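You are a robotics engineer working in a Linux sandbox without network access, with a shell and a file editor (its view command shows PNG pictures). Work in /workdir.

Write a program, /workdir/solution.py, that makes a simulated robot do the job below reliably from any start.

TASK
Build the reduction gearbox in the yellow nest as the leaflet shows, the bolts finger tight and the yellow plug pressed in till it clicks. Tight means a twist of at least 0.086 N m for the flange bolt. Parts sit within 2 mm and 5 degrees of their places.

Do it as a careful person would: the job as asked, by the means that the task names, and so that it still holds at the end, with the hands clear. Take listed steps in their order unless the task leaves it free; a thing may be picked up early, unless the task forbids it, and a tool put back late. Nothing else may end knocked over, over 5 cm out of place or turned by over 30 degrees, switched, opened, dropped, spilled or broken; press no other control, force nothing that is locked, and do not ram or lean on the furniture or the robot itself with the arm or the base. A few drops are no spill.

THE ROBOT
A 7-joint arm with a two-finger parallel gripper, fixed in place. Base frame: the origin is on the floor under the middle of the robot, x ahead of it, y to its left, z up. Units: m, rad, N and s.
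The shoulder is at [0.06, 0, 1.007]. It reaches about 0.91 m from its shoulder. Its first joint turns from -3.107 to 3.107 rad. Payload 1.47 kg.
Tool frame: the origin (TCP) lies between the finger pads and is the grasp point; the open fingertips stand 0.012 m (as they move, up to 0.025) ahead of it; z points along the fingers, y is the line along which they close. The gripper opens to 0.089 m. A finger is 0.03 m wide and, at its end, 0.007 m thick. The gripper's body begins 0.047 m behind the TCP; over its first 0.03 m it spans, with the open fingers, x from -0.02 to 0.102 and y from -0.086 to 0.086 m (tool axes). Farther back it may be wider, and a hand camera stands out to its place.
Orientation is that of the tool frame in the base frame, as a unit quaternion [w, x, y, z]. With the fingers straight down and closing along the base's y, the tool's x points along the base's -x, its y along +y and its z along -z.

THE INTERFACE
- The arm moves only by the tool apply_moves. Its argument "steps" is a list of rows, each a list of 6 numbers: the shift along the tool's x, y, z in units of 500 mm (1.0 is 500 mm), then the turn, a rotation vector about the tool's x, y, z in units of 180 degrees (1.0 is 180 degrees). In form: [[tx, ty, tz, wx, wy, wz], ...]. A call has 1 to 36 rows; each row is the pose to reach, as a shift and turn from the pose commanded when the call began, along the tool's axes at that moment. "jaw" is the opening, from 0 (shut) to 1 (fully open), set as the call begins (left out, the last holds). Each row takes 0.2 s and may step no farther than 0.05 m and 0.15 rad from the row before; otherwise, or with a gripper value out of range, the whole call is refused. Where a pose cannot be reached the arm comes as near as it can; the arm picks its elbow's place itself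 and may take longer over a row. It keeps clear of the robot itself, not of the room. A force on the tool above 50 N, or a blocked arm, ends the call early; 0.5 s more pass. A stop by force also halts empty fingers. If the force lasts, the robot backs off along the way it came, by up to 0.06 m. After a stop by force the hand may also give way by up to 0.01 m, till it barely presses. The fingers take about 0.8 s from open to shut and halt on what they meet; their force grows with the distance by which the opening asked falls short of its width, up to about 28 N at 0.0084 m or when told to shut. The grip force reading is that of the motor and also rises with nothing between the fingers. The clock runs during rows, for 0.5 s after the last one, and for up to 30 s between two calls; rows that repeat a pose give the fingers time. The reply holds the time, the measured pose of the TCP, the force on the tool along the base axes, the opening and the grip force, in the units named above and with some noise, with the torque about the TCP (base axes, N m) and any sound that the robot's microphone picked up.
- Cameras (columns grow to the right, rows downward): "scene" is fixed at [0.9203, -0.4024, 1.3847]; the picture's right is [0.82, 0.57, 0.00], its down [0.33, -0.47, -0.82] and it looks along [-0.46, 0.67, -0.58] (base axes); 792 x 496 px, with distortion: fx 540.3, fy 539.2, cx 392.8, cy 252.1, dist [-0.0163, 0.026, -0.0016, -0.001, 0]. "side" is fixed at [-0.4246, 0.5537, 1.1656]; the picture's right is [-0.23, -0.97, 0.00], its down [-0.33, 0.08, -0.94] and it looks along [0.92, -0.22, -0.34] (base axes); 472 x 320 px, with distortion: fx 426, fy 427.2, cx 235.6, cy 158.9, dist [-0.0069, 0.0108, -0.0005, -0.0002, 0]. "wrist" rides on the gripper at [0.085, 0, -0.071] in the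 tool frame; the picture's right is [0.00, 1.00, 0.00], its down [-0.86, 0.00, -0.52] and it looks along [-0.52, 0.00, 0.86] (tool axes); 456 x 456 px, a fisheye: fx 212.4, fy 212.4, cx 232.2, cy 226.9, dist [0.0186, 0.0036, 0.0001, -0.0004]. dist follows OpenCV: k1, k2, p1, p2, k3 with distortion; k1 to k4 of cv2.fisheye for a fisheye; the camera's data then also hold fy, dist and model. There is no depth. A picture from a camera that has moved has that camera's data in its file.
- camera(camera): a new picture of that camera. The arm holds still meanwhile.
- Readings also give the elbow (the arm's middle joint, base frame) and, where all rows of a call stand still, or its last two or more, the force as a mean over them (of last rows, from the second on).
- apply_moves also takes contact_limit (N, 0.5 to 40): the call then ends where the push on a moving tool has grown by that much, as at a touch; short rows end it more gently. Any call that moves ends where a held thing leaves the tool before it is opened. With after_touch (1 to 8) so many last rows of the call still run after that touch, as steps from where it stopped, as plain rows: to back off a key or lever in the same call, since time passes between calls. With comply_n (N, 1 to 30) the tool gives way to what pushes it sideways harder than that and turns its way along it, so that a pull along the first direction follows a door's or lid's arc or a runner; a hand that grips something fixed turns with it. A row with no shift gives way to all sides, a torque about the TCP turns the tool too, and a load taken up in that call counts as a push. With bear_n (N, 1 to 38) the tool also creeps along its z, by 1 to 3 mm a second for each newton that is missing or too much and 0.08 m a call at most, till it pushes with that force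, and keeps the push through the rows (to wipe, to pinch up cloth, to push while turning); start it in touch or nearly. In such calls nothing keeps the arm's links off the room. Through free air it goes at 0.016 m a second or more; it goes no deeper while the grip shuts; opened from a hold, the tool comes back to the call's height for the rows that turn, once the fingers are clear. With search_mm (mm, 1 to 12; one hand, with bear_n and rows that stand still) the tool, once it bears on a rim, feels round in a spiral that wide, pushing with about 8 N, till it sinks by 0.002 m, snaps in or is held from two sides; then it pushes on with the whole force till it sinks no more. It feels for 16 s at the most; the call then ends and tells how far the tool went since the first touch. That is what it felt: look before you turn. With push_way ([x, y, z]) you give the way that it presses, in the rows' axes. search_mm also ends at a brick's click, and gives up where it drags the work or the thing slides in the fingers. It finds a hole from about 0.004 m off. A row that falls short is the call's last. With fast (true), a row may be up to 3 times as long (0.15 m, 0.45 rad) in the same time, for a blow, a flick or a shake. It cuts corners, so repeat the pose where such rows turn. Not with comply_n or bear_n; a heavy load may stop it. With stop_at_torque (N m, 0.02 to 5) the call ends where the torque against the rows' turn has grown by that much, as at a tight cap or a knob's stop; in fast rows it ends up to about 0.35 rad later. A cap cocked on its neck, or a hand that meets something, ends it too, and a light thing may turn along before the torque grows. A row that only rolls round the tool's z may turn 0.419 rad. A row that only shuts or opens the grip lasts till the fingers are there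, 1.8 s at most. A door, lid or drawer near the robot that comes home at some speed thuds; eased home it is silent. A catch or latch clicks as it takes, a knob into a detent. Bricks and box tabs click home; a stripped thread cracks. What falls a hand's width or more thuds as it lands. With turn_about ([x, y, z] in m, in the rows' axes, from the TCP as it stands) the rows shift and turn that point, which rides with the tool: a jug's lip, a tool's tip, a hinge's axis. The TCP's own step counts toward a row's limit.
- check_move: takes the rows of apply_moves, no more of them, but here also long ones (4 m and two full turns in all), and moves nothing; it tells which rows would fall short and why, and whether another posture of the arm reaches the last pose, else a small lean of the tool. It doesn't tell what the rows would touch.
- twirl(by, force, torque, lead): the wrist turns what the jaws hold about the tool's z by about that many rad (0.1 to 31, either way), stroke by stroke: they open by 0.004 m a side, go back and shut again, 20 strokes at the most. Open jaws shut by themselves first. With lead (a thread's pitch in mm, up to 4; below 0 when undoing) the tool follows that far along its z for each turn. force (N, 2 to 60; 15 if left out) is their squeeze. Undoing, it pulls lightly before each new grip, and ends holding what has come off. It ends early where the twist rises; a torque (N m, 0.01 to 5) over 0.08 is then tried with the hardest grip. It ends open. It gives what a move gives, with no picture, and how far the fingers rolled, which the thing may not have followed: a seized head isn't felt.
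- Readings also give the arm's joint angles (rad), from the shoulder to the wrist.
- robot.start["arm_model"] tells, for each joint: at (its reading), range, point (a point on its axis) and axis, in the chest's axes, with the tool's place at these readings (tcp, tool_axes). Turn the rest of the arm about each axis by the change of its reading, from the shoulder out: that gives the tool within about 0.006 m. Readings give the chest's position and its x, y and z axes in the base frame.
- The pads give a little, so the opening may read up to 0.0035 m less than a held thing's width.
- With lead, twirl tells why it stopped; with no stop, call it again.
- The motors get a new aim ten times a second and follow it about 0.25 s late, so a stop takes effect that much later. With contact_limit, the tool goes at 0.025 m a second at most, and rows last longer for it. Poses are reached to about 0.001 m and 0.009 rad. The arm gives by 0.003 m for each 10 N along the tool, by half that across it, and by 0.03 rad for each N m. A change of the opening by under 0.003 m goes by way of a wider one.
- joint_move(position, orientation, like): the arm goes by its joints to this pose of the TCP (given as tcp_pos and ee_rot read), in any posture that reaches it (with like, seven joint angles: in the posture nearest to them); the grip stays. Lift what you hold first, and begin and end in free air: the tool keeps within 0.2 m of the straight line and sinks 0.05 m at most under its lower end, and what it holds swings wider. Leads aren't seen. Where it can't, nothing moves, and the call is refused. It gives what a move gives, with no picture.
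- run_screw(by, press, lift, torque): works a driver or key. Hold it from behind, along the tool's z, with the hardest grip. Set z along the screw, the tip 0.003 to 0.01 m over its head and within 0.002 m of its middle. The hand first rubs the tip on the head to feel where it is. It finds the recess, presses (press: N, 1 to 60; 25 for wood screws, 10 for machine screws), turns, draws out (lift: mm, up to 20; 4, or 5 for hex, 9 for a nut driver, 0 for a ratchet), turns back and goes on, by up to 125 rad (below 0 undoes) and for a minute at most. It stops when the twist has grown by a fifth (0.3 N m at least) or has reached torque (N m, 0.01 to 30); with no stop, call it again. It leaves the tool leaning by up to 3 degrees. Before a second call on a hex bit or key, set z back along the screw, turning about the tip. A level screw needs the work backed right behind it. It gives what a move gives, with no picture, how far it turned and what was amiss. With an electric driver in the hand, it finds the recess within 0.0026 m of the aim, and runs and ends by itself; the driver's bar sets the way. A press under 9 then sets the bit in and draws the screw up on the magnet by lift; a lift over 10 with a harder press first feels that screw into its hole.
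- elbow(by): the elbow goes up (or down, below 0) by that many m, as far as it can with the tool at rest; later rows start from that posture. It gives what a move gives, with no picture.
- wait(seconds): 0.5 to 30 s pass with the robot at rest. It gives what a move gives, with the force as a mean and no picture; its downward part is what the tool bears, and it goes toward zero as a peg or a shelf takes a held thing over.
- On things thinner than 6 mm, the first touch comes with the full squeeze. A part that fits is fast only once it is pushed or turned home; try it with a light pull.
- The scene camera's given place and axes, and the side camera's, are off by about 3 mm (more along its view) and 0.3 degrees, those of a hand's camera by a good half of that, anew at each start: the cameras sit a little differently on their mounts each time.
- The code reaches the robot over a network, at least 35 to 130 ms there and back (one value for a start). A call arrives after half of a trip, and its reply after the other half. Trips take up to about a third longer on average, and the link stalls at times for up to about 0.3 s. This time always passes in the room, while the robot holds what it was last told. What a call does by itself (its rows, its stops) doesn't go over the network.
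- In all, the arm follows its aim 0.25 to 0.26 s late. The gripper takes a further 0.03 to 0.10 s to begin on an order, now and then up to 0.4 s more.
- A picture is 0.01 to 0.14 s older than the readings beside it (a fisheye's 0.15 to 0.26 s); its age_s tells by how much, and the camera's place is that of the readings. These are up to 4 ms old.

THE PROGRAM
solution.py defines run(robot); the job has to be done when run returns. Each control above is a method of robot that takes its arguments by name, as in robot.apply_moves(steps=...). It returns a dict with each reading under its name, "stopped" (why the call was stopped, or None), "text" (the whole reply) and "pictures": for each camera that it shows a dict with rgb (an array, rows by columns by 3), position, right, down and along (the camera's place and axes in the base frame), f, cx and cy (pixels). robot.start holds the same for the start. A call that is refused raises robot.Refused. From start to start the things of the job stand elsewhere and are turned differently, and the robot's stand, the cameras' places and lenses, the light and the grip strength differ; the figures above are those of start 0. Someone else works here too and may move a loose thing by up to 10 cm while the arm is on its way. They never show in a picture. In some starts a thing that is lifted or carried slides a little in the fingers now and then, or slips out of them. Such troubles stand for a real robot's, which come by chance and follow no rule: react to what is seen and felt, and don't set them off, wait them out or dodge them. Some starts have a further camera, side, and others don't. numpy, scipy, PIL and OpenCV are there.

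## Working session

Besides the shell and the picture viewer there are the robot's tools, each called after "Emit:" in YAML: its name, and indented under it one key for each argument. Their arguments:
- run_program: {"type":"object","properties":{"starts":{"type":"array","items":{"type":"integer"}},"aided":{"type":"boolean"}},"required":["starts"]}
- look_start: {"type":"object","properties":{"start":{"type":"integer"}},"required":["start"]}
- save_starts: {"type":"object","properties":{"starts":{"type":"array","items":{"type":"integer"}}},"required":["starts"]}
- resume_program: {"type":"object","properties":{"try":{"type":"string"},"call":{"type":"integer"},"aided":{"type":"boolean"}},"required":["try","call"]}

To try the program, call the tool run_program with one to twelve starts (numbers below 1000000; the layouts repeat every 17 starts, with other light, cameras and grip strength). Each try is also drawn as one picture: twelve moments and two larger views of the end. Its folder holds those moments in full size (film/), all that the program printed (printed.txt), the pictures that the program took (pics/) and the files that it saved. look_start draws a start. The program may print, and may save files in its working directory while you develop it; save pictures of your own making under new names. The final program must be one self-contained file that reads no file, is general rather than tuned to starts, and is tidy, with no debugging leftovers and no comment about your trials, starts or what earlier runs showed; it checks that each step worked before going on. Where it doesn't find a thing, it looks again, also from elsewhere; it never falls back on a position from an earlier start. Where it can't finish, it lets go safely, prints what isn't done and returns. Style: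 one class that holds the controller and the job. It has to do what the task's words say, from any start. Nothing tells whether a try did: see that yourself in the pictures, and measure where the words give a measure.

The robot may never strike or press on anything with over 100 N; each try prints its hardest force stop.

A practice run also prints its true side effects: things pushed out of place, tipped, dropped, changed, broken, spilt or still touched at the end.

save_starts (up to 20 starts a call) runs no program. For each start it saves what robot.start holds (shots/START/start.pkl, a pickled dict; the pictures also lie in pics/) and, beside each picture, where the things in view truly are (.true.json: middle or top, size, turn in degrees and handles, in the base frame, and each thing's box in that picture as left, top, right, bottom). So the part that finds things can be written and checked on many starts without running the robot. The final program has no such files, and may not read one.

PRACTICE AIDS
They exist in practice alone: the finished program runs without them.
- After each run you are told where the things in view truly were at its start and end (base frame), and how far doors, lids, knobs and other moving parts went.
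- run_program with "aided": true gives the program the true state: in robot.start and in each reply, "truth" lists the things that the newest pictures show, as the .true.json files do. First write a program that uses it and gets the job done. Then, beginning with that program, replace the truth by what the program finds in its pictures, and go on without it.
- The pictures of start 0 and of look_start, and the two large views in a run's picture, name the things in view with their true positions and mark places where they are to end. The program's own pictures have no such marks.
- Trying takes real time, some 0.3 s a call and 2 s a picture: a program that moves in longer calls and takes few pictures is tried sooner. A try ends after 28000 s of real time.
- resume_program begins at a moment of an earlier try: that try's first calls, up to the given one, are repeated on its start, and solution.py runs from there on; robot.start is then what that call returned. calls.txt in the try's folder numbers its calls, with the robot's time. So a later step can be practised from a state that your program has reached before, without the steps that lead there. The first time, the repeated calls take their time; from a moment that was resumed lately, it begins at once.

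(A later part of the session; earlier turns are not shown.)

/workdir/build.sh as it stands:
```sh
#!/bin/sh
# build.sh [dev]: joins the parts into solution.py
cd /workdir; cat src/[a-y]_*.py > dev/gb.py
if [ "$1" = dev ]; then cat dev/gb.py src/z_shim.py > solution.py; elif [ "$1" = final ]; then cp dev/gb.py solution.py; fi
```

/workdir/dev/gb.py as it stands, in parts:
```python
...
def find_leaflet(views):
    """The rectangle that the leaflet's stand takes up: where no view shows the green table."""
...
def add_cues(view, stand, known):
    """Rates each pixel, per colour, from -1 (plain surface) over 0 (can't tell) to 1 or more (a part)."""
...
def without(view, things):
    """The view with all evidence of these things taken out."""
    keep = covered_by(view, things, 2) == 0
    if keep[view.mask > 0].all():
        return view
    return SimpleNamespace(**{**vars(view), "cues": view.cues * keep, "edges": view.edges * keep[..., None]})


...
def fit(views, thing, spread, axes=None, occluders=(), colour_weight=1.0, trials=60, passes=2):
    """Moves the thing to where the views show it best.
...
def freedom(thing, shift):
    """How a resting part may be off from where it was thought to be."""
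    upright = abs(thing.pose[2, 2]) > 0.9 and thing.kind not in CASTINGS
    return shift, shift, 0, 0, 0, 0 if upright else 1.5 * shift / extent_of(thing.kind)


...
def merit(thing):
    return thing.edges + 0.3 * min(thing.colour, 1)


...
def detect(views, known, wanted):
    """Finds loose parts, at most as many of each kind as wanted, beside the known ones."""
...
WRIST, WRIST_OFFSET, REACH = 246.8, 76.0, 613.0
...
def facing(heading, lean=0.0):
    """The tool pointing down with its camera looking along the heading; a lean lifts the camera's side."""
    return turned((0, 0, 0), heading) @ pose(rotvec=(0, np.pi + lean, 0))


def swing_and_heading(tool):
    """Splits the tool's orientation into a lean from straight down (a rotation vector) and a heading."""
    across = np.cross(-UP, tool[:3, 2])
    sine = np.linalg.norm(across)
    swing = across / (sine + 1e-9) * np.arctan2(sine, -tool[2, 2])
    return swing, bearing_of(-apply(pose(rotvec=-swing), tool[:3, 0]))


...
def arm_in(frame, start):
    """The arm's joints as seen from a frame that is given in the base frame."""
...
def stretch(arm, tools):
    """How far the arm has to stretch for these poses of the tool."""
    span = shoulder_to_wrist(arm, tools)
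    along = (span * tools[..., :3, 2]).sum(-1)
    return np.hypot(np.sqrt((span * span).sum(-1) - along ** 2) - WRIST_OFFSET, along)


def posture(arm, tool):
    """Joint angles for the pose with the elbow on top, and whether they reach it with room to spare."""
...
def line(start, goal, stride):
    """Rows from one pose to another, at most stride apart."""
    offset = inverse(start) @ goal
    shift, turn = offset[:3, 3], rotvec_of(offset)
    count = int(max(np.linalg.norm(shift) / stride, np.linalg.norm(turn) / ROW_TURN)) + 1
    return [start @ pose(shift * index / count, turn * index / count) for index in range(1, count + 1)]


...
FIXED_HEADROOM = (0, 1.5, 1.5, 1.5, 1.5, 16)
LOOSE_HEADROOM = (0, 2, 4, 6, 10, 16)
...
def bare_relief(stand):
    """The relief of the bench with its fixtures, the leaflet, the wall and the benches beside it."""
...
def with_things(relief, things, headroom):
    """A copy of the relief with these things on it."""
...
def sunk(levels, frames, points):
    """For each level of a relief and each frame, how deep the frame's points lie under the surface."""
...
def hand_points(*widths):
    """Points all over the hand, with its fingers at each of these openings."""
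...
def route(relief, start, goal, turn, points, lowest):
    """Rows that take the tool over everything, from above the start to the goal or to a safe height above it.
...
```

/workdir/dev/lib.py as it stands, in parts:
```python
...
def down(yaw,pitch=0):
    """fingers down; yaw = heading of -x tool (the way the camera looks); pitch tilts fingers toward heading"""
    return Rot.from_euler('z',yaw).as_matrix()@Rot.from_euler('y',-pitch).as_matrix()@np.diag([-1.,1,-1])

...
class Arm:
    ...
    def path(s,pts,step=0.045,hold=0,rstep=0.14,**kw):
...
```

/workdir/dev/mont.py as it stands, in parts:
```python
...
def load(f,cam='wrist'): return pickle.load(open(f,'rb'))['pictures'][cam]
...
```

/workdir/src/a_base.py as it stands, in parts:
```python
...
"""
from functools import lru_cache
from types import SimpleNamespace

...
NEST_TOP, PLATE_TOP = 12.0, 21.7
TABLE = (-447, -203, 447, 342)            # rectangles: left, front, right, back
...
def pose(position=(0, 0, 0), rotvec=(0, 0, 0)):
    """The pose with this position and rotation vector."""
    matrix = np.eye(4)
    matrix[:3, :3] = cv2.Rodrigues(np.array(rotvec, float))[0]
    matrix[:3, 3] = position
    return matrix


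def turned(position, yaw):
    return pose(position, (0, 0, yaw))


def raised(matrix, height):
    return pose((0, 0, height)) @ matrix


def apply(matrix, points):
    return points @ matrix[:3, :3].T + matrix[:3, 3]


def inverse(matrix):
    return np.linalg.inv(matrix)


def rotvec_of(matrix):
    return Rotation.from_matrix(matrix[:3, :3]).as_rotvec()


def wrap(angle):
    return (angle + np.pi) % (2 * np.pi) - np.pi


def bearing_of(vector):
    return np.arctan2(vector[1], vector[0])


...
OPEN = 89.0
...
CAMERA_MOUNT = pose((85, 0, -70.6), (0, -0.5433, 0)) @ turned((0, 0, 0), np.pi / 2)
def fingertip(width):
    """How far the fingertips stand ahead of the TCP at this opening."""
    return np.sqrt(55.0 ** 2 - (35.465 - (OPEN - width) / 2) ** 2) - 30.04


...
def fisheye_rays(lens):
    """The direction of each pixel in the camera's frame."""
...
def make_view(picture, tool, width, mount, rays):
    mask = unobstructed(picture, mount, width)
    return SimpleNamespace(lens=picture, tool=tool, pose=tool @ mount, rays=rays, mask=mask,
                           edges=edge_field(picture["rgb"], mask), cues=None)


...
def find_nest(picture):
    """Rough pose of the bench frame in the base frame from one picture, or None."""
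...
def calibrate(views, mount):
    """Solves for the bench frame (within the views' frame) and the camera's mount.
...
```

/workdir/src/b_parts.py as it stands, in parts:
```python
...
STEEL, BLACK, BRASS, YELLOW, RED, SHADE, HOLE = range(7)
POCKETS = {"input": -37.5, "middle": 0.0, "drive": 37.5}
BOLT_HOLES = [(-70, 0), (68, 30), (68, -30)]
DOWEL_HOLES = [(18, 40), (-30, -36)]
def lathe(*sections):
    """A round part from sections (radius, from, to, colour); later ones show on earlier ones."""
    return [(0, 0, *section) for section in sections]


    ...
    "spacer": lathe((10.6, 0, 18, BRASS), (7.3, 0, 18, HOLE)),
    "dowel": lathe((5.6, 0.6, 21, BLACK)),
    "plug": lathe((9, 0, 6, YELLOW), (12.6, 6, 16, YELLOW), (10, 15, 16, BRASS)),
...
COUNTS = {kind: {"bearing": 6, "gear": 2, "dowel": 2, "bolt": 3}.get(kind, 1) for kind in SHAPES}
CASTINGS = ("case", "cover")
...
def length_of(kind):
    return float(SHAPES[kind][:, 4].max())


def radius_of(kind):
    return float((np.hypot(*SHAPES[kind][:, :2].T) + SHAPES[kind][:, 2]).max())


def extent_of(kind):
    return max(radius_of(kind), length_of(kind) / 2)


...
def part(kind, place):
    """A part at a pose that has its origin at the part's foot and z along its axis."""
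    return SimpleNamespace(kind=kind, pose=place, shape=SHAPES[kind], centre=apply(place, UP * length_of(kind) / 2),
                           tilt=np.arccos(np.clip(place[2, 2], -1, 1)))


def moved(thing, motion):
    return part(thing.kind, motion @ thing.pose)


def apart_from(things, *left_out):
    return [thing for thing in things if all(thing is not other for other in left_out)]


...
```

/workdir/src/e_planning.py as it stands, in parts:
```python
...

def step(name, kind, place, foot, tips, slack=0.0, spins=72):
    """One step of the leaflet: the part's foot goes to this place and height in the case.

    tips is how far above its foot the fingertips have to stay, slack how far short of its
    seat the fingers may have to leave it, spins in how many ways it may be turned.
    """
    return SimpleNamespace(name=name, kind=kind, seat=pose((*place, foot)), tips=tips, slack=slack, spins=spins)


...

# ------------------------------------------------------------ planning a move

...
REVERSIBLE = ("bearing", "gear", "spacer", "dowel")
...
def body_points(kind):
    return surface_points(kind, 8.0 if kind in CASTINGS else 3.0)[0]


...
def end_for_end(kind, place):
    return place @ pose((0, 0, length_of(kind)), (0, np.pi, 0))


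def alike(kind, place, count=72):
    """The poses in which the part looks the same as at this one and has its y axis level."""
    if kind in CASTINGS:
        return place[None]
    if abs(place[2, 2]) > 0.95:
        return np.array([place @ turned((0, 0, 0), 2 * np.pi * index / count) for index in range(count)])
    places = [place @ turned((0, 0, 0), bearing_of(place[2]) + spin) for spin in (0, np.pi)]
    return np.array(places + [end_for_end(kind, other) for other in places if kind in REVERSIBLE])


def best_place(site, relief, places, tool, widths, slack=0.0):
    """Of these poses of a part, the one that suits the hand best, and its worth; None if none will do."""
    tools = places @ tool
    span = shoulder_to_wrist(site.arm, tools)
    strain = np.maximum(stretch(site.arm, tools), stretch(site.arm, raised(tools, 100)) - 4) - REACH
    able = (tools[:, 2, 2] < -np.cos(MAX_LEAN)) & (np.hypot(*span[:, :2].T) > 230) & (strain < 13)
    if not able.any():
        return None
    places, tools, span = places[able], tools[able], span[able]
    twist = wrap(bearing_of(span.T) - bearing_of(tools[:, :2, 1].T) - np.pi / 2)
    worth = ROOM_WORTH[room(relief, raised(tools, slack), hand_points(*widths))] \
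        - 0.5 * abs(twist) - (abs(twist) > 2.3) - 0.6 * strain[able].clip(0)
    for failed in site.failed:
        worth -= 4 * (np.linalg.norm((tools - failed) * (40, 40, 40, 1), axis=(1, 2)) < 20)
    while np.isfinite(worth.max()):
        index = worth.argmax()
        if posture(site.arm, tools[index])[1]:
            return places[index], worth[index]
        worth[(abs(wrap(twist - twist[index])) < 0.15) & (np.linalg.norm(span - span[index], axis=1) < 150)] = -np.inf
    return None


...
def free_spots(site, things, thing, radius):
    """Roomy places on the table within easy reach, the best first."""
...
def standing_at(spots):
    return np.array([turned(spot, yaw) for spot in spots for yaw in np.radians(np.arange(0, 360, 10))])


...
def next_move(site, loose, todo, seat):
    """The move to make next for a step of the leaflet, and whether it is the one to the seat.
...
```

```bash
cd /workdir && cat > src/f_job.py <<'E'

# -------------------------------------------------------------------- the job

# Where the wrist camera looks at the bench from: x, y, height, and heading and pitch in degrees.
LOOKOUTS = [(-420, -50, 280, 30, 0), (-200, -170, 230, 30, 0), (20, -170, 270, 30, 0), (250, 0, 240, 20, 10),
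            (360, 60, 270, -90, -15), (130, 30, 230, -90, 0), (-120, 30, 270, -90, -15), (-330, 60, 230, -90, 0),
            (-250, 0, 270, 160, 10), (0, -170, 230, 150, 0), (220, -170, 270, 150, 0), (440, -50, 240, 150, 0)]
LOOKOUT_SHIFTS = [(0, 0, 0, 0, 0), (60, 25, -15, 20, 0), (-60, -25, 20, -20, 0)]
CRUISE = 150.0                            # the empty hand passes over any part at this height
BOLT_LEAD, BOLT_TWIST, TIGHT_FOOT = 1.25, 0.15, 20.0
ATTEMPTS = 7


def lookout(arm, x, y, z, heading, pitch):
    """The tool's pose for a lookout, as near to it as the arm gets."""
    position = np.array([x, y, z], float)
    azimuth = bearing_of(position - arm.shoulder)
    offset = wrap(np.radians(heading) - azimuth)
    orientation = facing(azimuth + np.copysign(max(abs(offset), 0.5), offset), -np.radians(pitch))
    tool = pose(position) @ orientation @ pose(-CAMERA_MOUNT[:3, 3])
    while stretch(arm, tool) > REACH:
        tool[:2, 3] -= 10 * np.array([np.cos(azimuth), np.sin(azimuth)])
    return tool


class GearboxBuilder:
    """Drives the arm and builds the gearbox. A setback raises RuntimeError and leads to a new look round."""

    def __init__(self, robot):
        self.robot, self.reading = robot, robot.start
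        self.bench = np.eye(4)                    # the bench frame in the base frame
        self.aim, self.adrift = self.tool, False  # the commanded pose, and whether it is only roughly known
        self.mount, self.rays = CAMERA_MOUNT, fisheye_rays(robot.start["pictures"]["wrist"])
        self.stand = (-290, 100, 290, TABLE[3])   # wherever the leaflet stands, it is within this
        self.bare = bare_relief(self.stand)
        self.site = SimpleNamespace(arm=arm_in(self.bench, robot.start), relief=self.bare, failed=[])
        self.case = pose((0, 0, NEST_TOP))
        self.loose, self.built = [], []
        self.held = None                          # the move under way, while its part is in the hand
        self.tours = 0

    # ------------------------------------------------------------- moving

    @property
    def tool(self):
        turn = Rotation.from_quat(np.roll(self.reading["ee_rot"], -1)).as_rotvec()
        return inverse(self.bench) @ pose(1000 * np.array(self.reading["tcp_pos"]), turn)

    @property
    def width(self):
        return 1000 * self.reading["width"]

    @property
    def carried(self):
        """The pose of the part in the hand."""
        return self.tool @ inverse(self.held.hold.tool)

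    def call(self, control, aim=None, **arguments):
        """Runs a control that is to end at the aim, if it has one, and tells whether it got there."""
        try:
            self.reading = control(**arguments)
        except self.robot.Refused as refusal:
            raise RuntimeError(f"the robot refused a move: {refusal}") from None
        arrived = aim is not None and not self.reading["stopped"] and "out of reach" not in self.reading["text"]
        self.aim, self.adrift = (aim, self.adrift) if arrived else (self.tool, True)
        if self.held and (self.width < 2.5 or "left the tool" in self.reading["text"]):
            name, self.held = self.held.thing.kind, None
            raise RuntimeError(f"the {name} slipped out of the fingers")
        return arrived

    def follow(self, poses, **options):
        """Moves through the poses, a row each, and tells whether it got to the last."""
        while poses:
            offsets = [inverse(self.aim) @ goal for goal in poses[:36]]
            offsets = list(takewhile(lambda offset: np.linalg.norm(rotvec_of(offset)) < 2.9, offsets))
            rows = [[*(offset[:3, 3] / 500).tolist(), *(rotvec_of(offset) / np.pi).tolist()] for offset in offsets]
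            if not self.call(self.robot.apply_moves, poses[len(rows) - 1], steps=rows, **options):
                return False
            poses = poses[len(rows):]
        return True

    def jump(self, goal, angles):
        """Goes by the joints to a pose close by, after which the commanded pose is known exactly."""
        target = self.bench @ goal
        orientation = np.roll(Rotation.from_matrix(target[:3, :3]).as_quat(), 1)
        self.adrift = not self.call(self.robot.joint_move, goal, position=(target[:3, 3] / 1000).tolist(),
                                    orientation=orientation.tolist(), like=[float(angle) for angle in angles])

    def set_jaw(self, opening):
        self.follow([self.aim], jaw=float(opening / OPEN))

    def moving_points(self):
        """Points on the hand and on what it holds, in the tool frame."""
        if not self.held:
            return hand_points(0, 40, OPEN)
        hold = self.held.hold
        return np.vstack([hand_points(hold.width), apply(inverse(hold.tool), body_points(self.held.thing.kind))])

    def travel(self, goal, **options):
        """Goes over everything to the goal, or as far down toward it as is safe at speed."""
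        now, (then, _) = self.reading["joint angles"], posture(self.site.arm, goal)
        rough = (then[0] - now[0]) - (then[6] - now[6])
        turn = rough + wrap(swing_and_heading(goal)[1] - swing_and_heading(self.aim)[1] - rough)
        relief = with_things(self.site.relief, self.loose, LOOSE_HEADROOM)
        rows = route(relief, self.aim, goal, turn, self.moving_points(), 0 if self.held else CRUISE)
        if not self.follow(rows, **options):
            self.site.failed.append(goal)
            raise RuntimeError("the arm did not get where it was sent")
        if self.adrift:
            self.jump(self.aim, self.reading["joint angles"])

    def rise(self, height):
        self.follow(line(self.aim, raised(self.aim, height), 16))

    def lower(self, goal, force=5.0, stride=5.0):
        """Goes slowly to the goal and tells whether it got there without meeting anything."""
        return self.follow(line(self.aim, goal, stride) + [goal], contact_limit=force)

    def bear(self, force, rows=4, **options):
        """Pushes straight down with this force."""
        self.call(self.robot.apply_moves, steps=[[0.0] * 6] * rows, bear_n=force,
                  push_way=(-self.aim[2, :3]).tolist(), **options)

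    # ------------------------------------------------------------- seeing

    def snapshot(self):
        self.follow([self.aim] * 2)
        picture = self.robot.camera(camera="wrist")["pictures"]["wrist"]
        return make_view(picture, self.tool, self.width, self.mount, self.rays)

    def look(self):
        view = self.snapshot()
        add_cues(view, self.stand, self.loose + self.built)
        return view

    def tour(self):
        """Views of the whole bench, from other places than the last time."""
        shift, views = LOOKOUT_SHIFTS[self.tours % len(LOOKOUT_SHIFTS)], []
        self.tours += 1
        for place in np.add(LOOKOUTS, shift):
            self.travel(lookout(self.site.arm, *place), jaw=1.0)
            views.append(self.snapshot())
        return views

    def move_frame(self, change):
        self.bench, self.aim = self.bench @ change, inverse(change) @ self.aim
        self.site.arm = arm_in(self.bench, self.robot.start)

    def spot_nest(self):
        """Where any camera shows the nest; the arm swings aside if it hides it."""
        for swing in (0, 0.5, -1.0):
            if swing:
                about_shoulder = turned(self.site.arm.shoulder, swing) @ pose(-self.site.arm.shoulder)
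                self.jump(raised(about_shoulder @ self.aim, 30), self.reading["joint angles"] + swing * np.eye(7)[0])
            for camera in sorted(self.robot.start["pictures"]):
                frame = find_nest(self.robot.camera(camera=camera)["pictures"][camera])
                if frame is not None:
                    return frame
        raise RuntimeError("no camera shows the yellow nest")

    def find_bench(self):
        """Measures the bench, the camera's mount and the leaflet's place, and finds the parts."""
        self.move_frame(self.spot_nest())
        for _ in LOOKOUT_SHIFTS:
            views = self.tour()
            change, mount, agreeing = calibrate(views, CAMERA_MOUNT)
            if agreeing >= 20:
                break
        else:
            raise RuntimeError("the marks on the nest and the plate can't be made out")
        self.move_frame(change)
        self.mount = mount
        for view in views:
            view.pose = inverse(change) @ view.tool @ mount
        self.stand = find_leaflet(views)
        self.site.relief = self.bare = bare_relief(self.stand)
        self.survey(views)

    def survey(self, views):
        """Finds the parts that are still needed."""
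        for view in views:
            add_cues(view, self.stand, self.built)
        wanted = {kind: count - sum(thing.kind == kind for thing in self.built) for kind, count in COUNTS.items()}
        self.loose = detect(views, self.built, wanted)

    def around(self, thing, distance):
        return [other for other in apart_from(self.loose + self.built, thing)
                if np.linalg.norm(other.centre - thing.centre) < distance + extent_of(other.kind)]

    def sight(self, view, thing, shift):
        """The loose part as the view shows it near its last place, or None if it is not there."""
        others = self.around(thing, 120)
        seen = fit([without(view, others)], thing, freedom(thing, shift), occluders=others)
        return seen if seen.colour > 0.25 and merit(seen) > 0.3 else None

    def has_left(self, view, thing):
        """Whether the view plainly shows that a part is no longer at its place."""
        seen = fit([view], thing, freedom(thing, 1.0), occluders=self.around(thing, 120), trials=20, passes=1)
        return seen.area > 120 and seen.colour < 0 and seen.edges < 0.25

    def measure_case(self, view):
        """Follows the case, which has some play in the nest, by its own outline or the cover's."""
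        casting = [thing for thing in self.built if thing.kind in CASTINGS][-1]
        seen = fit([view], casting, (0.8, 0.8, 0, 0, 0, 0.012), occluders=self.around(casting, 120), colour_weight=0)
        if seen.edges > 0.2:
            motion = seen.pose @ inverse(casting.pose)
            self.case = motion @ self.case
            self.set_built([moved(thing, motion) for thing in self.built])

    def set_built(self, things):
        self.built = things
        self.site.relief = with_things(self.bare, things, FIXED_HEADROOM)

    # ----------------------------------------------------------- handling

    def pick(self, move):
        """Looks at the part from close by, grips it and checks its width."""
        hold, thing = move.hold, move.thing
        self.travel(raised(move.start @ hold.tool, 60), jaw=float(hold.approach / OPEN))
        view = self.look()
        seen = self.sight(view, thing, 2.0)
        if seen is None or any(self.has_left(view, other) for other in apart_from(self.around(thing, 130), *self.built)):
            raise RuntimeError(f"the {thing.kind} or a part near it is not where it was")
        grasp = seen.pose @ inverse(thing.pose) @ move.start @ hold.tool
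        self.follow(line(self.aim, raised(grasp, self.aim[2, 3] - grasp[2, 3]), 5))
        self.lower(grasp)
        if self.tool[2, 3] - grasp[2, 3] < 2.5:
            self.set_jaw(0)
            if abs(self.width + 1.5 - hold.width) < 4:
                off = inverse(grasp) @ self.tool                # the fingers centre the part along their line
                hold.tool = hold.tool @ pose(off[:3, 3] * (1, 0, 1), rotvec_of(off) * (0, 1, 0))
                self.loose, self.held = apart_from(self.loose, thing), move
                return
            self.set_jaw(hold.approach)
        self.site.failed.append(grasp)
        raise RuntimeError(f"the {thing.kind} could not be gripped")

    def let_go(self):
        opening, self.held = self.held.hold.release, None
        self.set_jaw(opening)
        self.rise(max(70.0, sunk(self.site.relief[-1:], [self.aim], hand_points(opening))[0, 0]))

    def set_down(self, target):
        """Puts the held part on the table and checks that it stays there."""
        thing, goal = part(self.held.thing.kind, target), target @ self.held.hold.tool
        self.travel(raised(goal, 20))
        if self.lower(raised(goal, 4), 3.0):
            self.lower(raised(goal, -1.5), 3.0, 1.5)
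        self.loose.append(thing)
        self.let_go()
        seen = self.sight(self.look(), thing, 2.0)
        if seen is None:
            raise RuntimeError(f"the {thing.kind} did not stay where it was put")
        self.loose[-1] = seen

    def insert(self, todo, spin):
        """Feels the held part into its seat; returns how far short of it the part stopped."""
        for attempt in range(3):
            target = self.case @ spin
            goal = target @ self.held.hold.tool
            depth = sunk(self.site.relief[1:2], [target], body_points(todo.kind))[0, 0]
            self.travel(raised(goal, depth + 12))
            self.lower(raised(goal, depth + 1))
            self.lower(pose((*(target - self.carried)[:2, 3], -1.5)) @ goal)
            self.bear(8)
            for _ in range(3):
                before = (self.carried - target)[2, 3]
                if before > 1.5 + todo.slack:
                    self.bear(10, search_mm=3 + attempt)
                gap = (self.carried - target)[2, 3]
                if gap > before - 1.5:
                    break
            if gap < min(6.5, 0.55 * depth):
                return gap
            self.rise(depth - gap + 15)
            if self.built:
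                self.measure_case(self.look())
        raise RuntimeError(f"{todo.name} does not go into its place")

    def feel_top(self, thing, span, force=0):
        """By how much a part in the gearbox stands too high, felt with the fingertips this far apart."""
        tool = pose((0, 0, np.ceil(length_of(thing.kind)) + fingertip(span))) @ facing(0)
        relief = with_things(self.bare, apart_from(self.built + self.loose, thing), FIXED_HEADROOM)
        places = spun(turned(thing.pose[:3, 3], rotvec_of(self.case)[2]), 2 if thing.kind != "dowel" else 12)
        found = best_place(self.site, relief, places, tool, (span,), slack=2.0)
        if found is None:
            raise RuntimeError(f"the {thing.kind} can't be reached to check it")
        goal = found[0] @ tool
        self.travel(raised(goal, 20), jaw=span / OPEN)
        self.lower(raised(goal, -4), 4.0, 3.0)
        if force and self.tool[2, 3] > goal[2, 3] - 2:
            self.bear(force, 8)
        excess = self.tool[2, 3] - goal[2, 3]
        self.rise(30)
        return excess

    def fit_part(self, todo):
        """Carries out one step of the leaflet and checks it."""
        for _ in range(10):
            move, to_seat = next_move(self.site, self.loose, todo, self.case @ todo.seat)
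            if move is None:
                raise RuntimeError(f"{todo.name} is not to be seen, or there is no way to take it")
            self.pick(move)
            if to_seat:
                break
            self.set_down(move.target)
        else:
            raise RuntimeError(f"{todo.name} can't be brought into a good position")
        spin, earlier = inverse(self.case) @ move.target, self.built
        try:
            sure = self.insert(todo, spin) < 1.2
            if todo.kind == "plug":
                self.bear(18, 6)
                sure = "snap" in self.reading["text"] or (self.carried - self.case @ spin)[2, 3] < 0.5
            self.let_go()
        except RuntimeError:
            if self.held or np.linalg.norm((self.tool @ inverse(move.hold.tool) - move.target)[:2, 3]) > 15:
                raise
            sure = False                                      # it slipped over its seat and may have gone in
            self.set_jaw(move.hold.release)
            self.rise(70)
        self.set_built(earlier + [part(todo.kind, self.case @ spin)])
        try:
            self.check_seated(todo, move, sure)
        except RuntimeError:
            self.set_built(self.built[:-1])
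            raise

    def check_seated(self, todo, move, sure):
        """Checks the newest part by eye and, in doubt, by touch. One that is jammed is taken out again."""
        view = self.look()
        self.measure_case(view)
        thing = self.built[-1]
        seen = fit([view], thing, (0.5, 0.5, 0, 0, 0, 0), occluders=self.built[:-1], colour_weight=0, passes=1)
        if sure and seen.edges > 0.2:
            return
        excess = self.feel_top(thing, todo.span, 25 if todo.kind == "plug" else 15)
        if excess > 1.5:
            grasp = raised(thing.pose @ move.hold.tool, excess + 1)
            self.travel(raised(grasp, 20), jaw=float(move.hold.release / OPEN))
            self.lower(grasp)
            self.set_jaw(0)
            self.held = move if self.width > 2.5 else None
        if abs(excess) > 1.5:
            raise RuntimeError(f"{todo.name} does not sit right")

    def tighten(self, hole):
        """Twirls a bolt down till the twist rises, and checks that its head has come down."""
        def bolt_at(foot):
            return part("bolt", self.case @ pose((*hole, foot)))

        bolt = min(self.built, key=lambda thing: np.linalg.norm(thing.centre - bolt_at(TIGHT_FOOT).centre))
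        self.set_built([bolt_at(TIGHT_FOOT) if thing is bolt else thing for thing in self.built])
        bolt = min(self.built, key=lambda thing: np.linalg.norm(thing.centre - bolt.centre))
        excess = self.feel_top(bolt, 0)
        tool = pose((0, 0, 63.5 + excess + fingertip(13))) @ facing(0)
        found = best_place(self.site, self.site.relief, spun(bolt.pose, 36), tool, (23,), slack=8.0)
        if found is None or excess < -2:
            raise RuntimeError("a bolt is not in its hole, or can't be reached")
        self.travel(raised(found[0] @ tool, 20), jaw=23 / OPEN)
        self.lower(found[0] @ tool)
        for _ in range(4):
            self.call(self.robot.twirl, by=31, lead=BOLT_LEAD, torque=BOLT_TWIST, force=15)
            tight = "rose to the torque" in self.reading["text"]
            if tight or "hold nothing" in self.reading["text"]:
                break
        self.rise(50)
        self.measure_case(self.look())
        if not tight or self.feel_top(bolt_at(TIGHT_FOOT), 0) > 1.5:
            raise RuntimeError("a bolt did not come down tight")

    # ------------------------------------------------------ the whole job

    def free_hand(self):
        """Puts down what the hand holds, on a free spot or where it came from, and lifts the hand."""
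        if self.held:
            thing, hold = self.held.thing, self.held.hold
            spots = standing_at(free_spots(self.site, self.loose, thing, radius_of(thing.kind)))
            found = len(spots) and best_place(self.site, with_things(self.site.relief, self.loose, LOOSE_HEADROOM),
                                              spots, hold.tool, (hold.release, hold.width))
            self.set_down(found[0] if found else self.held.start)
        self.rise(max(CRUISE - self.aim[2, 3], 1))

    def persist(self, action):
        """Repeats an action after setbacks, each time from a new look round."""
        for attempt in range(ATTEMPTS):
            try:
                if attempt:
                    self.free_hand()
                    self.survey(self.tour())
                return action()
            except RuntimeError as setback:
                print(f"Setback: {setback}.")
                if attempt == ATTEMPTS - 1:
                    raise

    def leave(self):
        """Lets go of anything and takes the hand away from the gearbox."""
        with suppress(RuntimeError):
            self.free_hand()
        with suppress(RuntimeError):
            if self.held:
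                self.lower(raised(self.aim, -max(self.carried[2, 3], 1)))
                self.let_go()
        with suppress(RuntimeError):
            if self.tours:
                self.travel(lookout(self.site.arm, 0, -170, 320, -90, 0), jaw=1.0)

    def build(self):
        fitting = [(f"fit {todo.name}", partial(self.fit_part, todo)) for todo in STEPS]
        tightening = [("tighten a bolt", partial(self.tighten, hole)) for hole in BOLT_HOLES]
        remaining = fitting[:-1] + tightening + fitting[-1:]
        try:
            self.find_bench()
            while remaining:
                self.persist(remaining[0][1])
                remaining.pop(0)
        except RuntimeError as setback:
            print(f"Giving up, because {setback}. Not done: {', '.join(name for name, _ in remaining)}.")
        self.leave()
        if not remaining:
            print("The gearbox is built, with its bolts tight and its plug in.")


def run(robot):
    GearboxBuilder(robot).build()
E
python3 - <<'E'
p='/workdir/src/a_base.py'; s=open(p).read()
s=s.replace("from functools import lru_cache\n","from contextlib import suppress\nfrom functools import lru_cache, partial\nfrom itertools import takewhile\n")
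open(p,'w').write(s)
p='/workdir/src/b_parts.py'; s=open(p).read()
s=s.replace("lathe((5.6, 0.6, 21, BLACK))","lathe((5.6, 0.6, 21.2, BLACK))")
open(p,'w').write(s)
p='/workdir/src/e_planning.py'; s=open(p).read()
a=s.index("def step("); b=s.index("# ------------------------------------------------------------ planning a move")
s=s[:a]+'''def step(name, kind, place, foot, tips, span=0, slack=0.0, spins=72):
    """One step of the leaflet: the part's foot goes to this place and height in the case.

    tips is how far above its foot the fingertips have to stay, span the opening at which they
    can press on its top, slack how far short of its seat they may have to let go of it, and
    spins in how many ways it may be turned.
    """
    return SimpleNamespace(name=name, kind=kind, seat=pose((*place, foot)), tips=tips, span=span, slack=slack,
                           spins=spins)


INPUT, MIDDLE, DRIVE = (-37.5, 0), (0, 0), (37.5, 0)
STEPS = [step("the case", "case", MIDDLE, 0, 3, span=54),
         *[step("a lower bearing", "bearing", place, 14, 8, slack=6.0, spins=2) for place in (INPUT, MIDDLE, DRIVE)],
         step("the drive shaft", "drive shaft", DRIVE, 14, 22),
         step("the drive shaft's gear", "gear", DRIVE, 29, 6, span=22),
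         step("the spacer", "spacer", DRIVE, 41, 5, span=17),
         step("the layshaft", "layshaft", MIDDLE, 14, 30),
         step("the layshaft's gear", "gear", MIDDLE, 45, 3, span=22),
         step("the input shaft", "input shaft", INPUT, 14, 46),
         *[step("an upper bearing", "bearing", place, foot, 3, span=18)
           for place, foot in ((DRIVE, 59), (MIDDLE, 59), (INPUT, 60))],
         *[step("a dowel", "dowel", place, 14, 14) for place in DOWEL_HOLES],
         step("the cover", "cover", MIDDLE, 26, 14),
         *[step("a bolt", "bolt", place, 25.2, 57) for place in BOLT_HOLES],
         step("the plug", "plug", MIDDLE, 74, 8)]

'''+s[b:]
s=s.replace('''def alike(kind, place, count=72):''','''def spun(place, count):
    return np.array([place @ turned((0, 0, 0), 2 * np.pi * index / count) for index in range(count)])


def alike(kind, place, count=72):''')
s=s.replace("        return np.array([place @ turned((0, 0, 0), 2 * np.pi * index / count) for index in range(count)])\n    places =","        return spun(place, count)\n    places =")
s=s.replace("    places = [place @ turned((0, 0, 0), bearing_of(place[2]) + spin) for spin in (0, np.pi)]\n    return np.array(places + [end_for_end(kind, other) for other in places if kind in REVERSIBLE])",
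"    places = spun(place @ turned((0, 0, 0), bearing_of(place[2])), 2)\n    return np.array([*places, *(end_for_end(kind, other) for other in places if kind in REVERSIBLE)])")
s=s.replace("    return np.array([turned(spot, yaw) for spot in spots for yaw in np.radians(np.arange(0, 360, 10))])","    return np.array([place for spot in spots for place in spun(pose(spot), 36)])")
s=s.replace("np.linalg.norm((tools - failed) * (40, 40, 40, 1), axis=(1, 2)) < 20","np.linalg.norm((tools - failed)[:, :2] * (40, 40, 40, 1), axis=(1, 2)) < 20")
open(p,'w').write(s)
p='/workdir/src/b_parts.py'; s=open(p).read()
s=s.replace('POCKETS = {"input": -37.5, "middle": 0.0, "drive": 37.5}\n','')
open(p,'w').write(s)
E
grep -n POCKETS src/*.py; ./build.sh && python3 -c "
import sys; sys.path.insert(0,'dev'); import gb; print('ok')"; python3 -c "
import json; t=json.load(open('/workdir/shots/6/pics/000_scene.true.json')); print(t.keys()); print(t['things'][0])"
```

```text
ok
dict_keys(['time_s', 'things'])
{'name': 'lower reducer case', 'centre': [0.091, 0.415, 0.743], 'size': [0.159, 0.096, 0.026], 'yaw': -58.0, 'tilt': 0, 'foot_top_z': [0.73, 0.756], 'box': [265, 179, 310, 231]}
```

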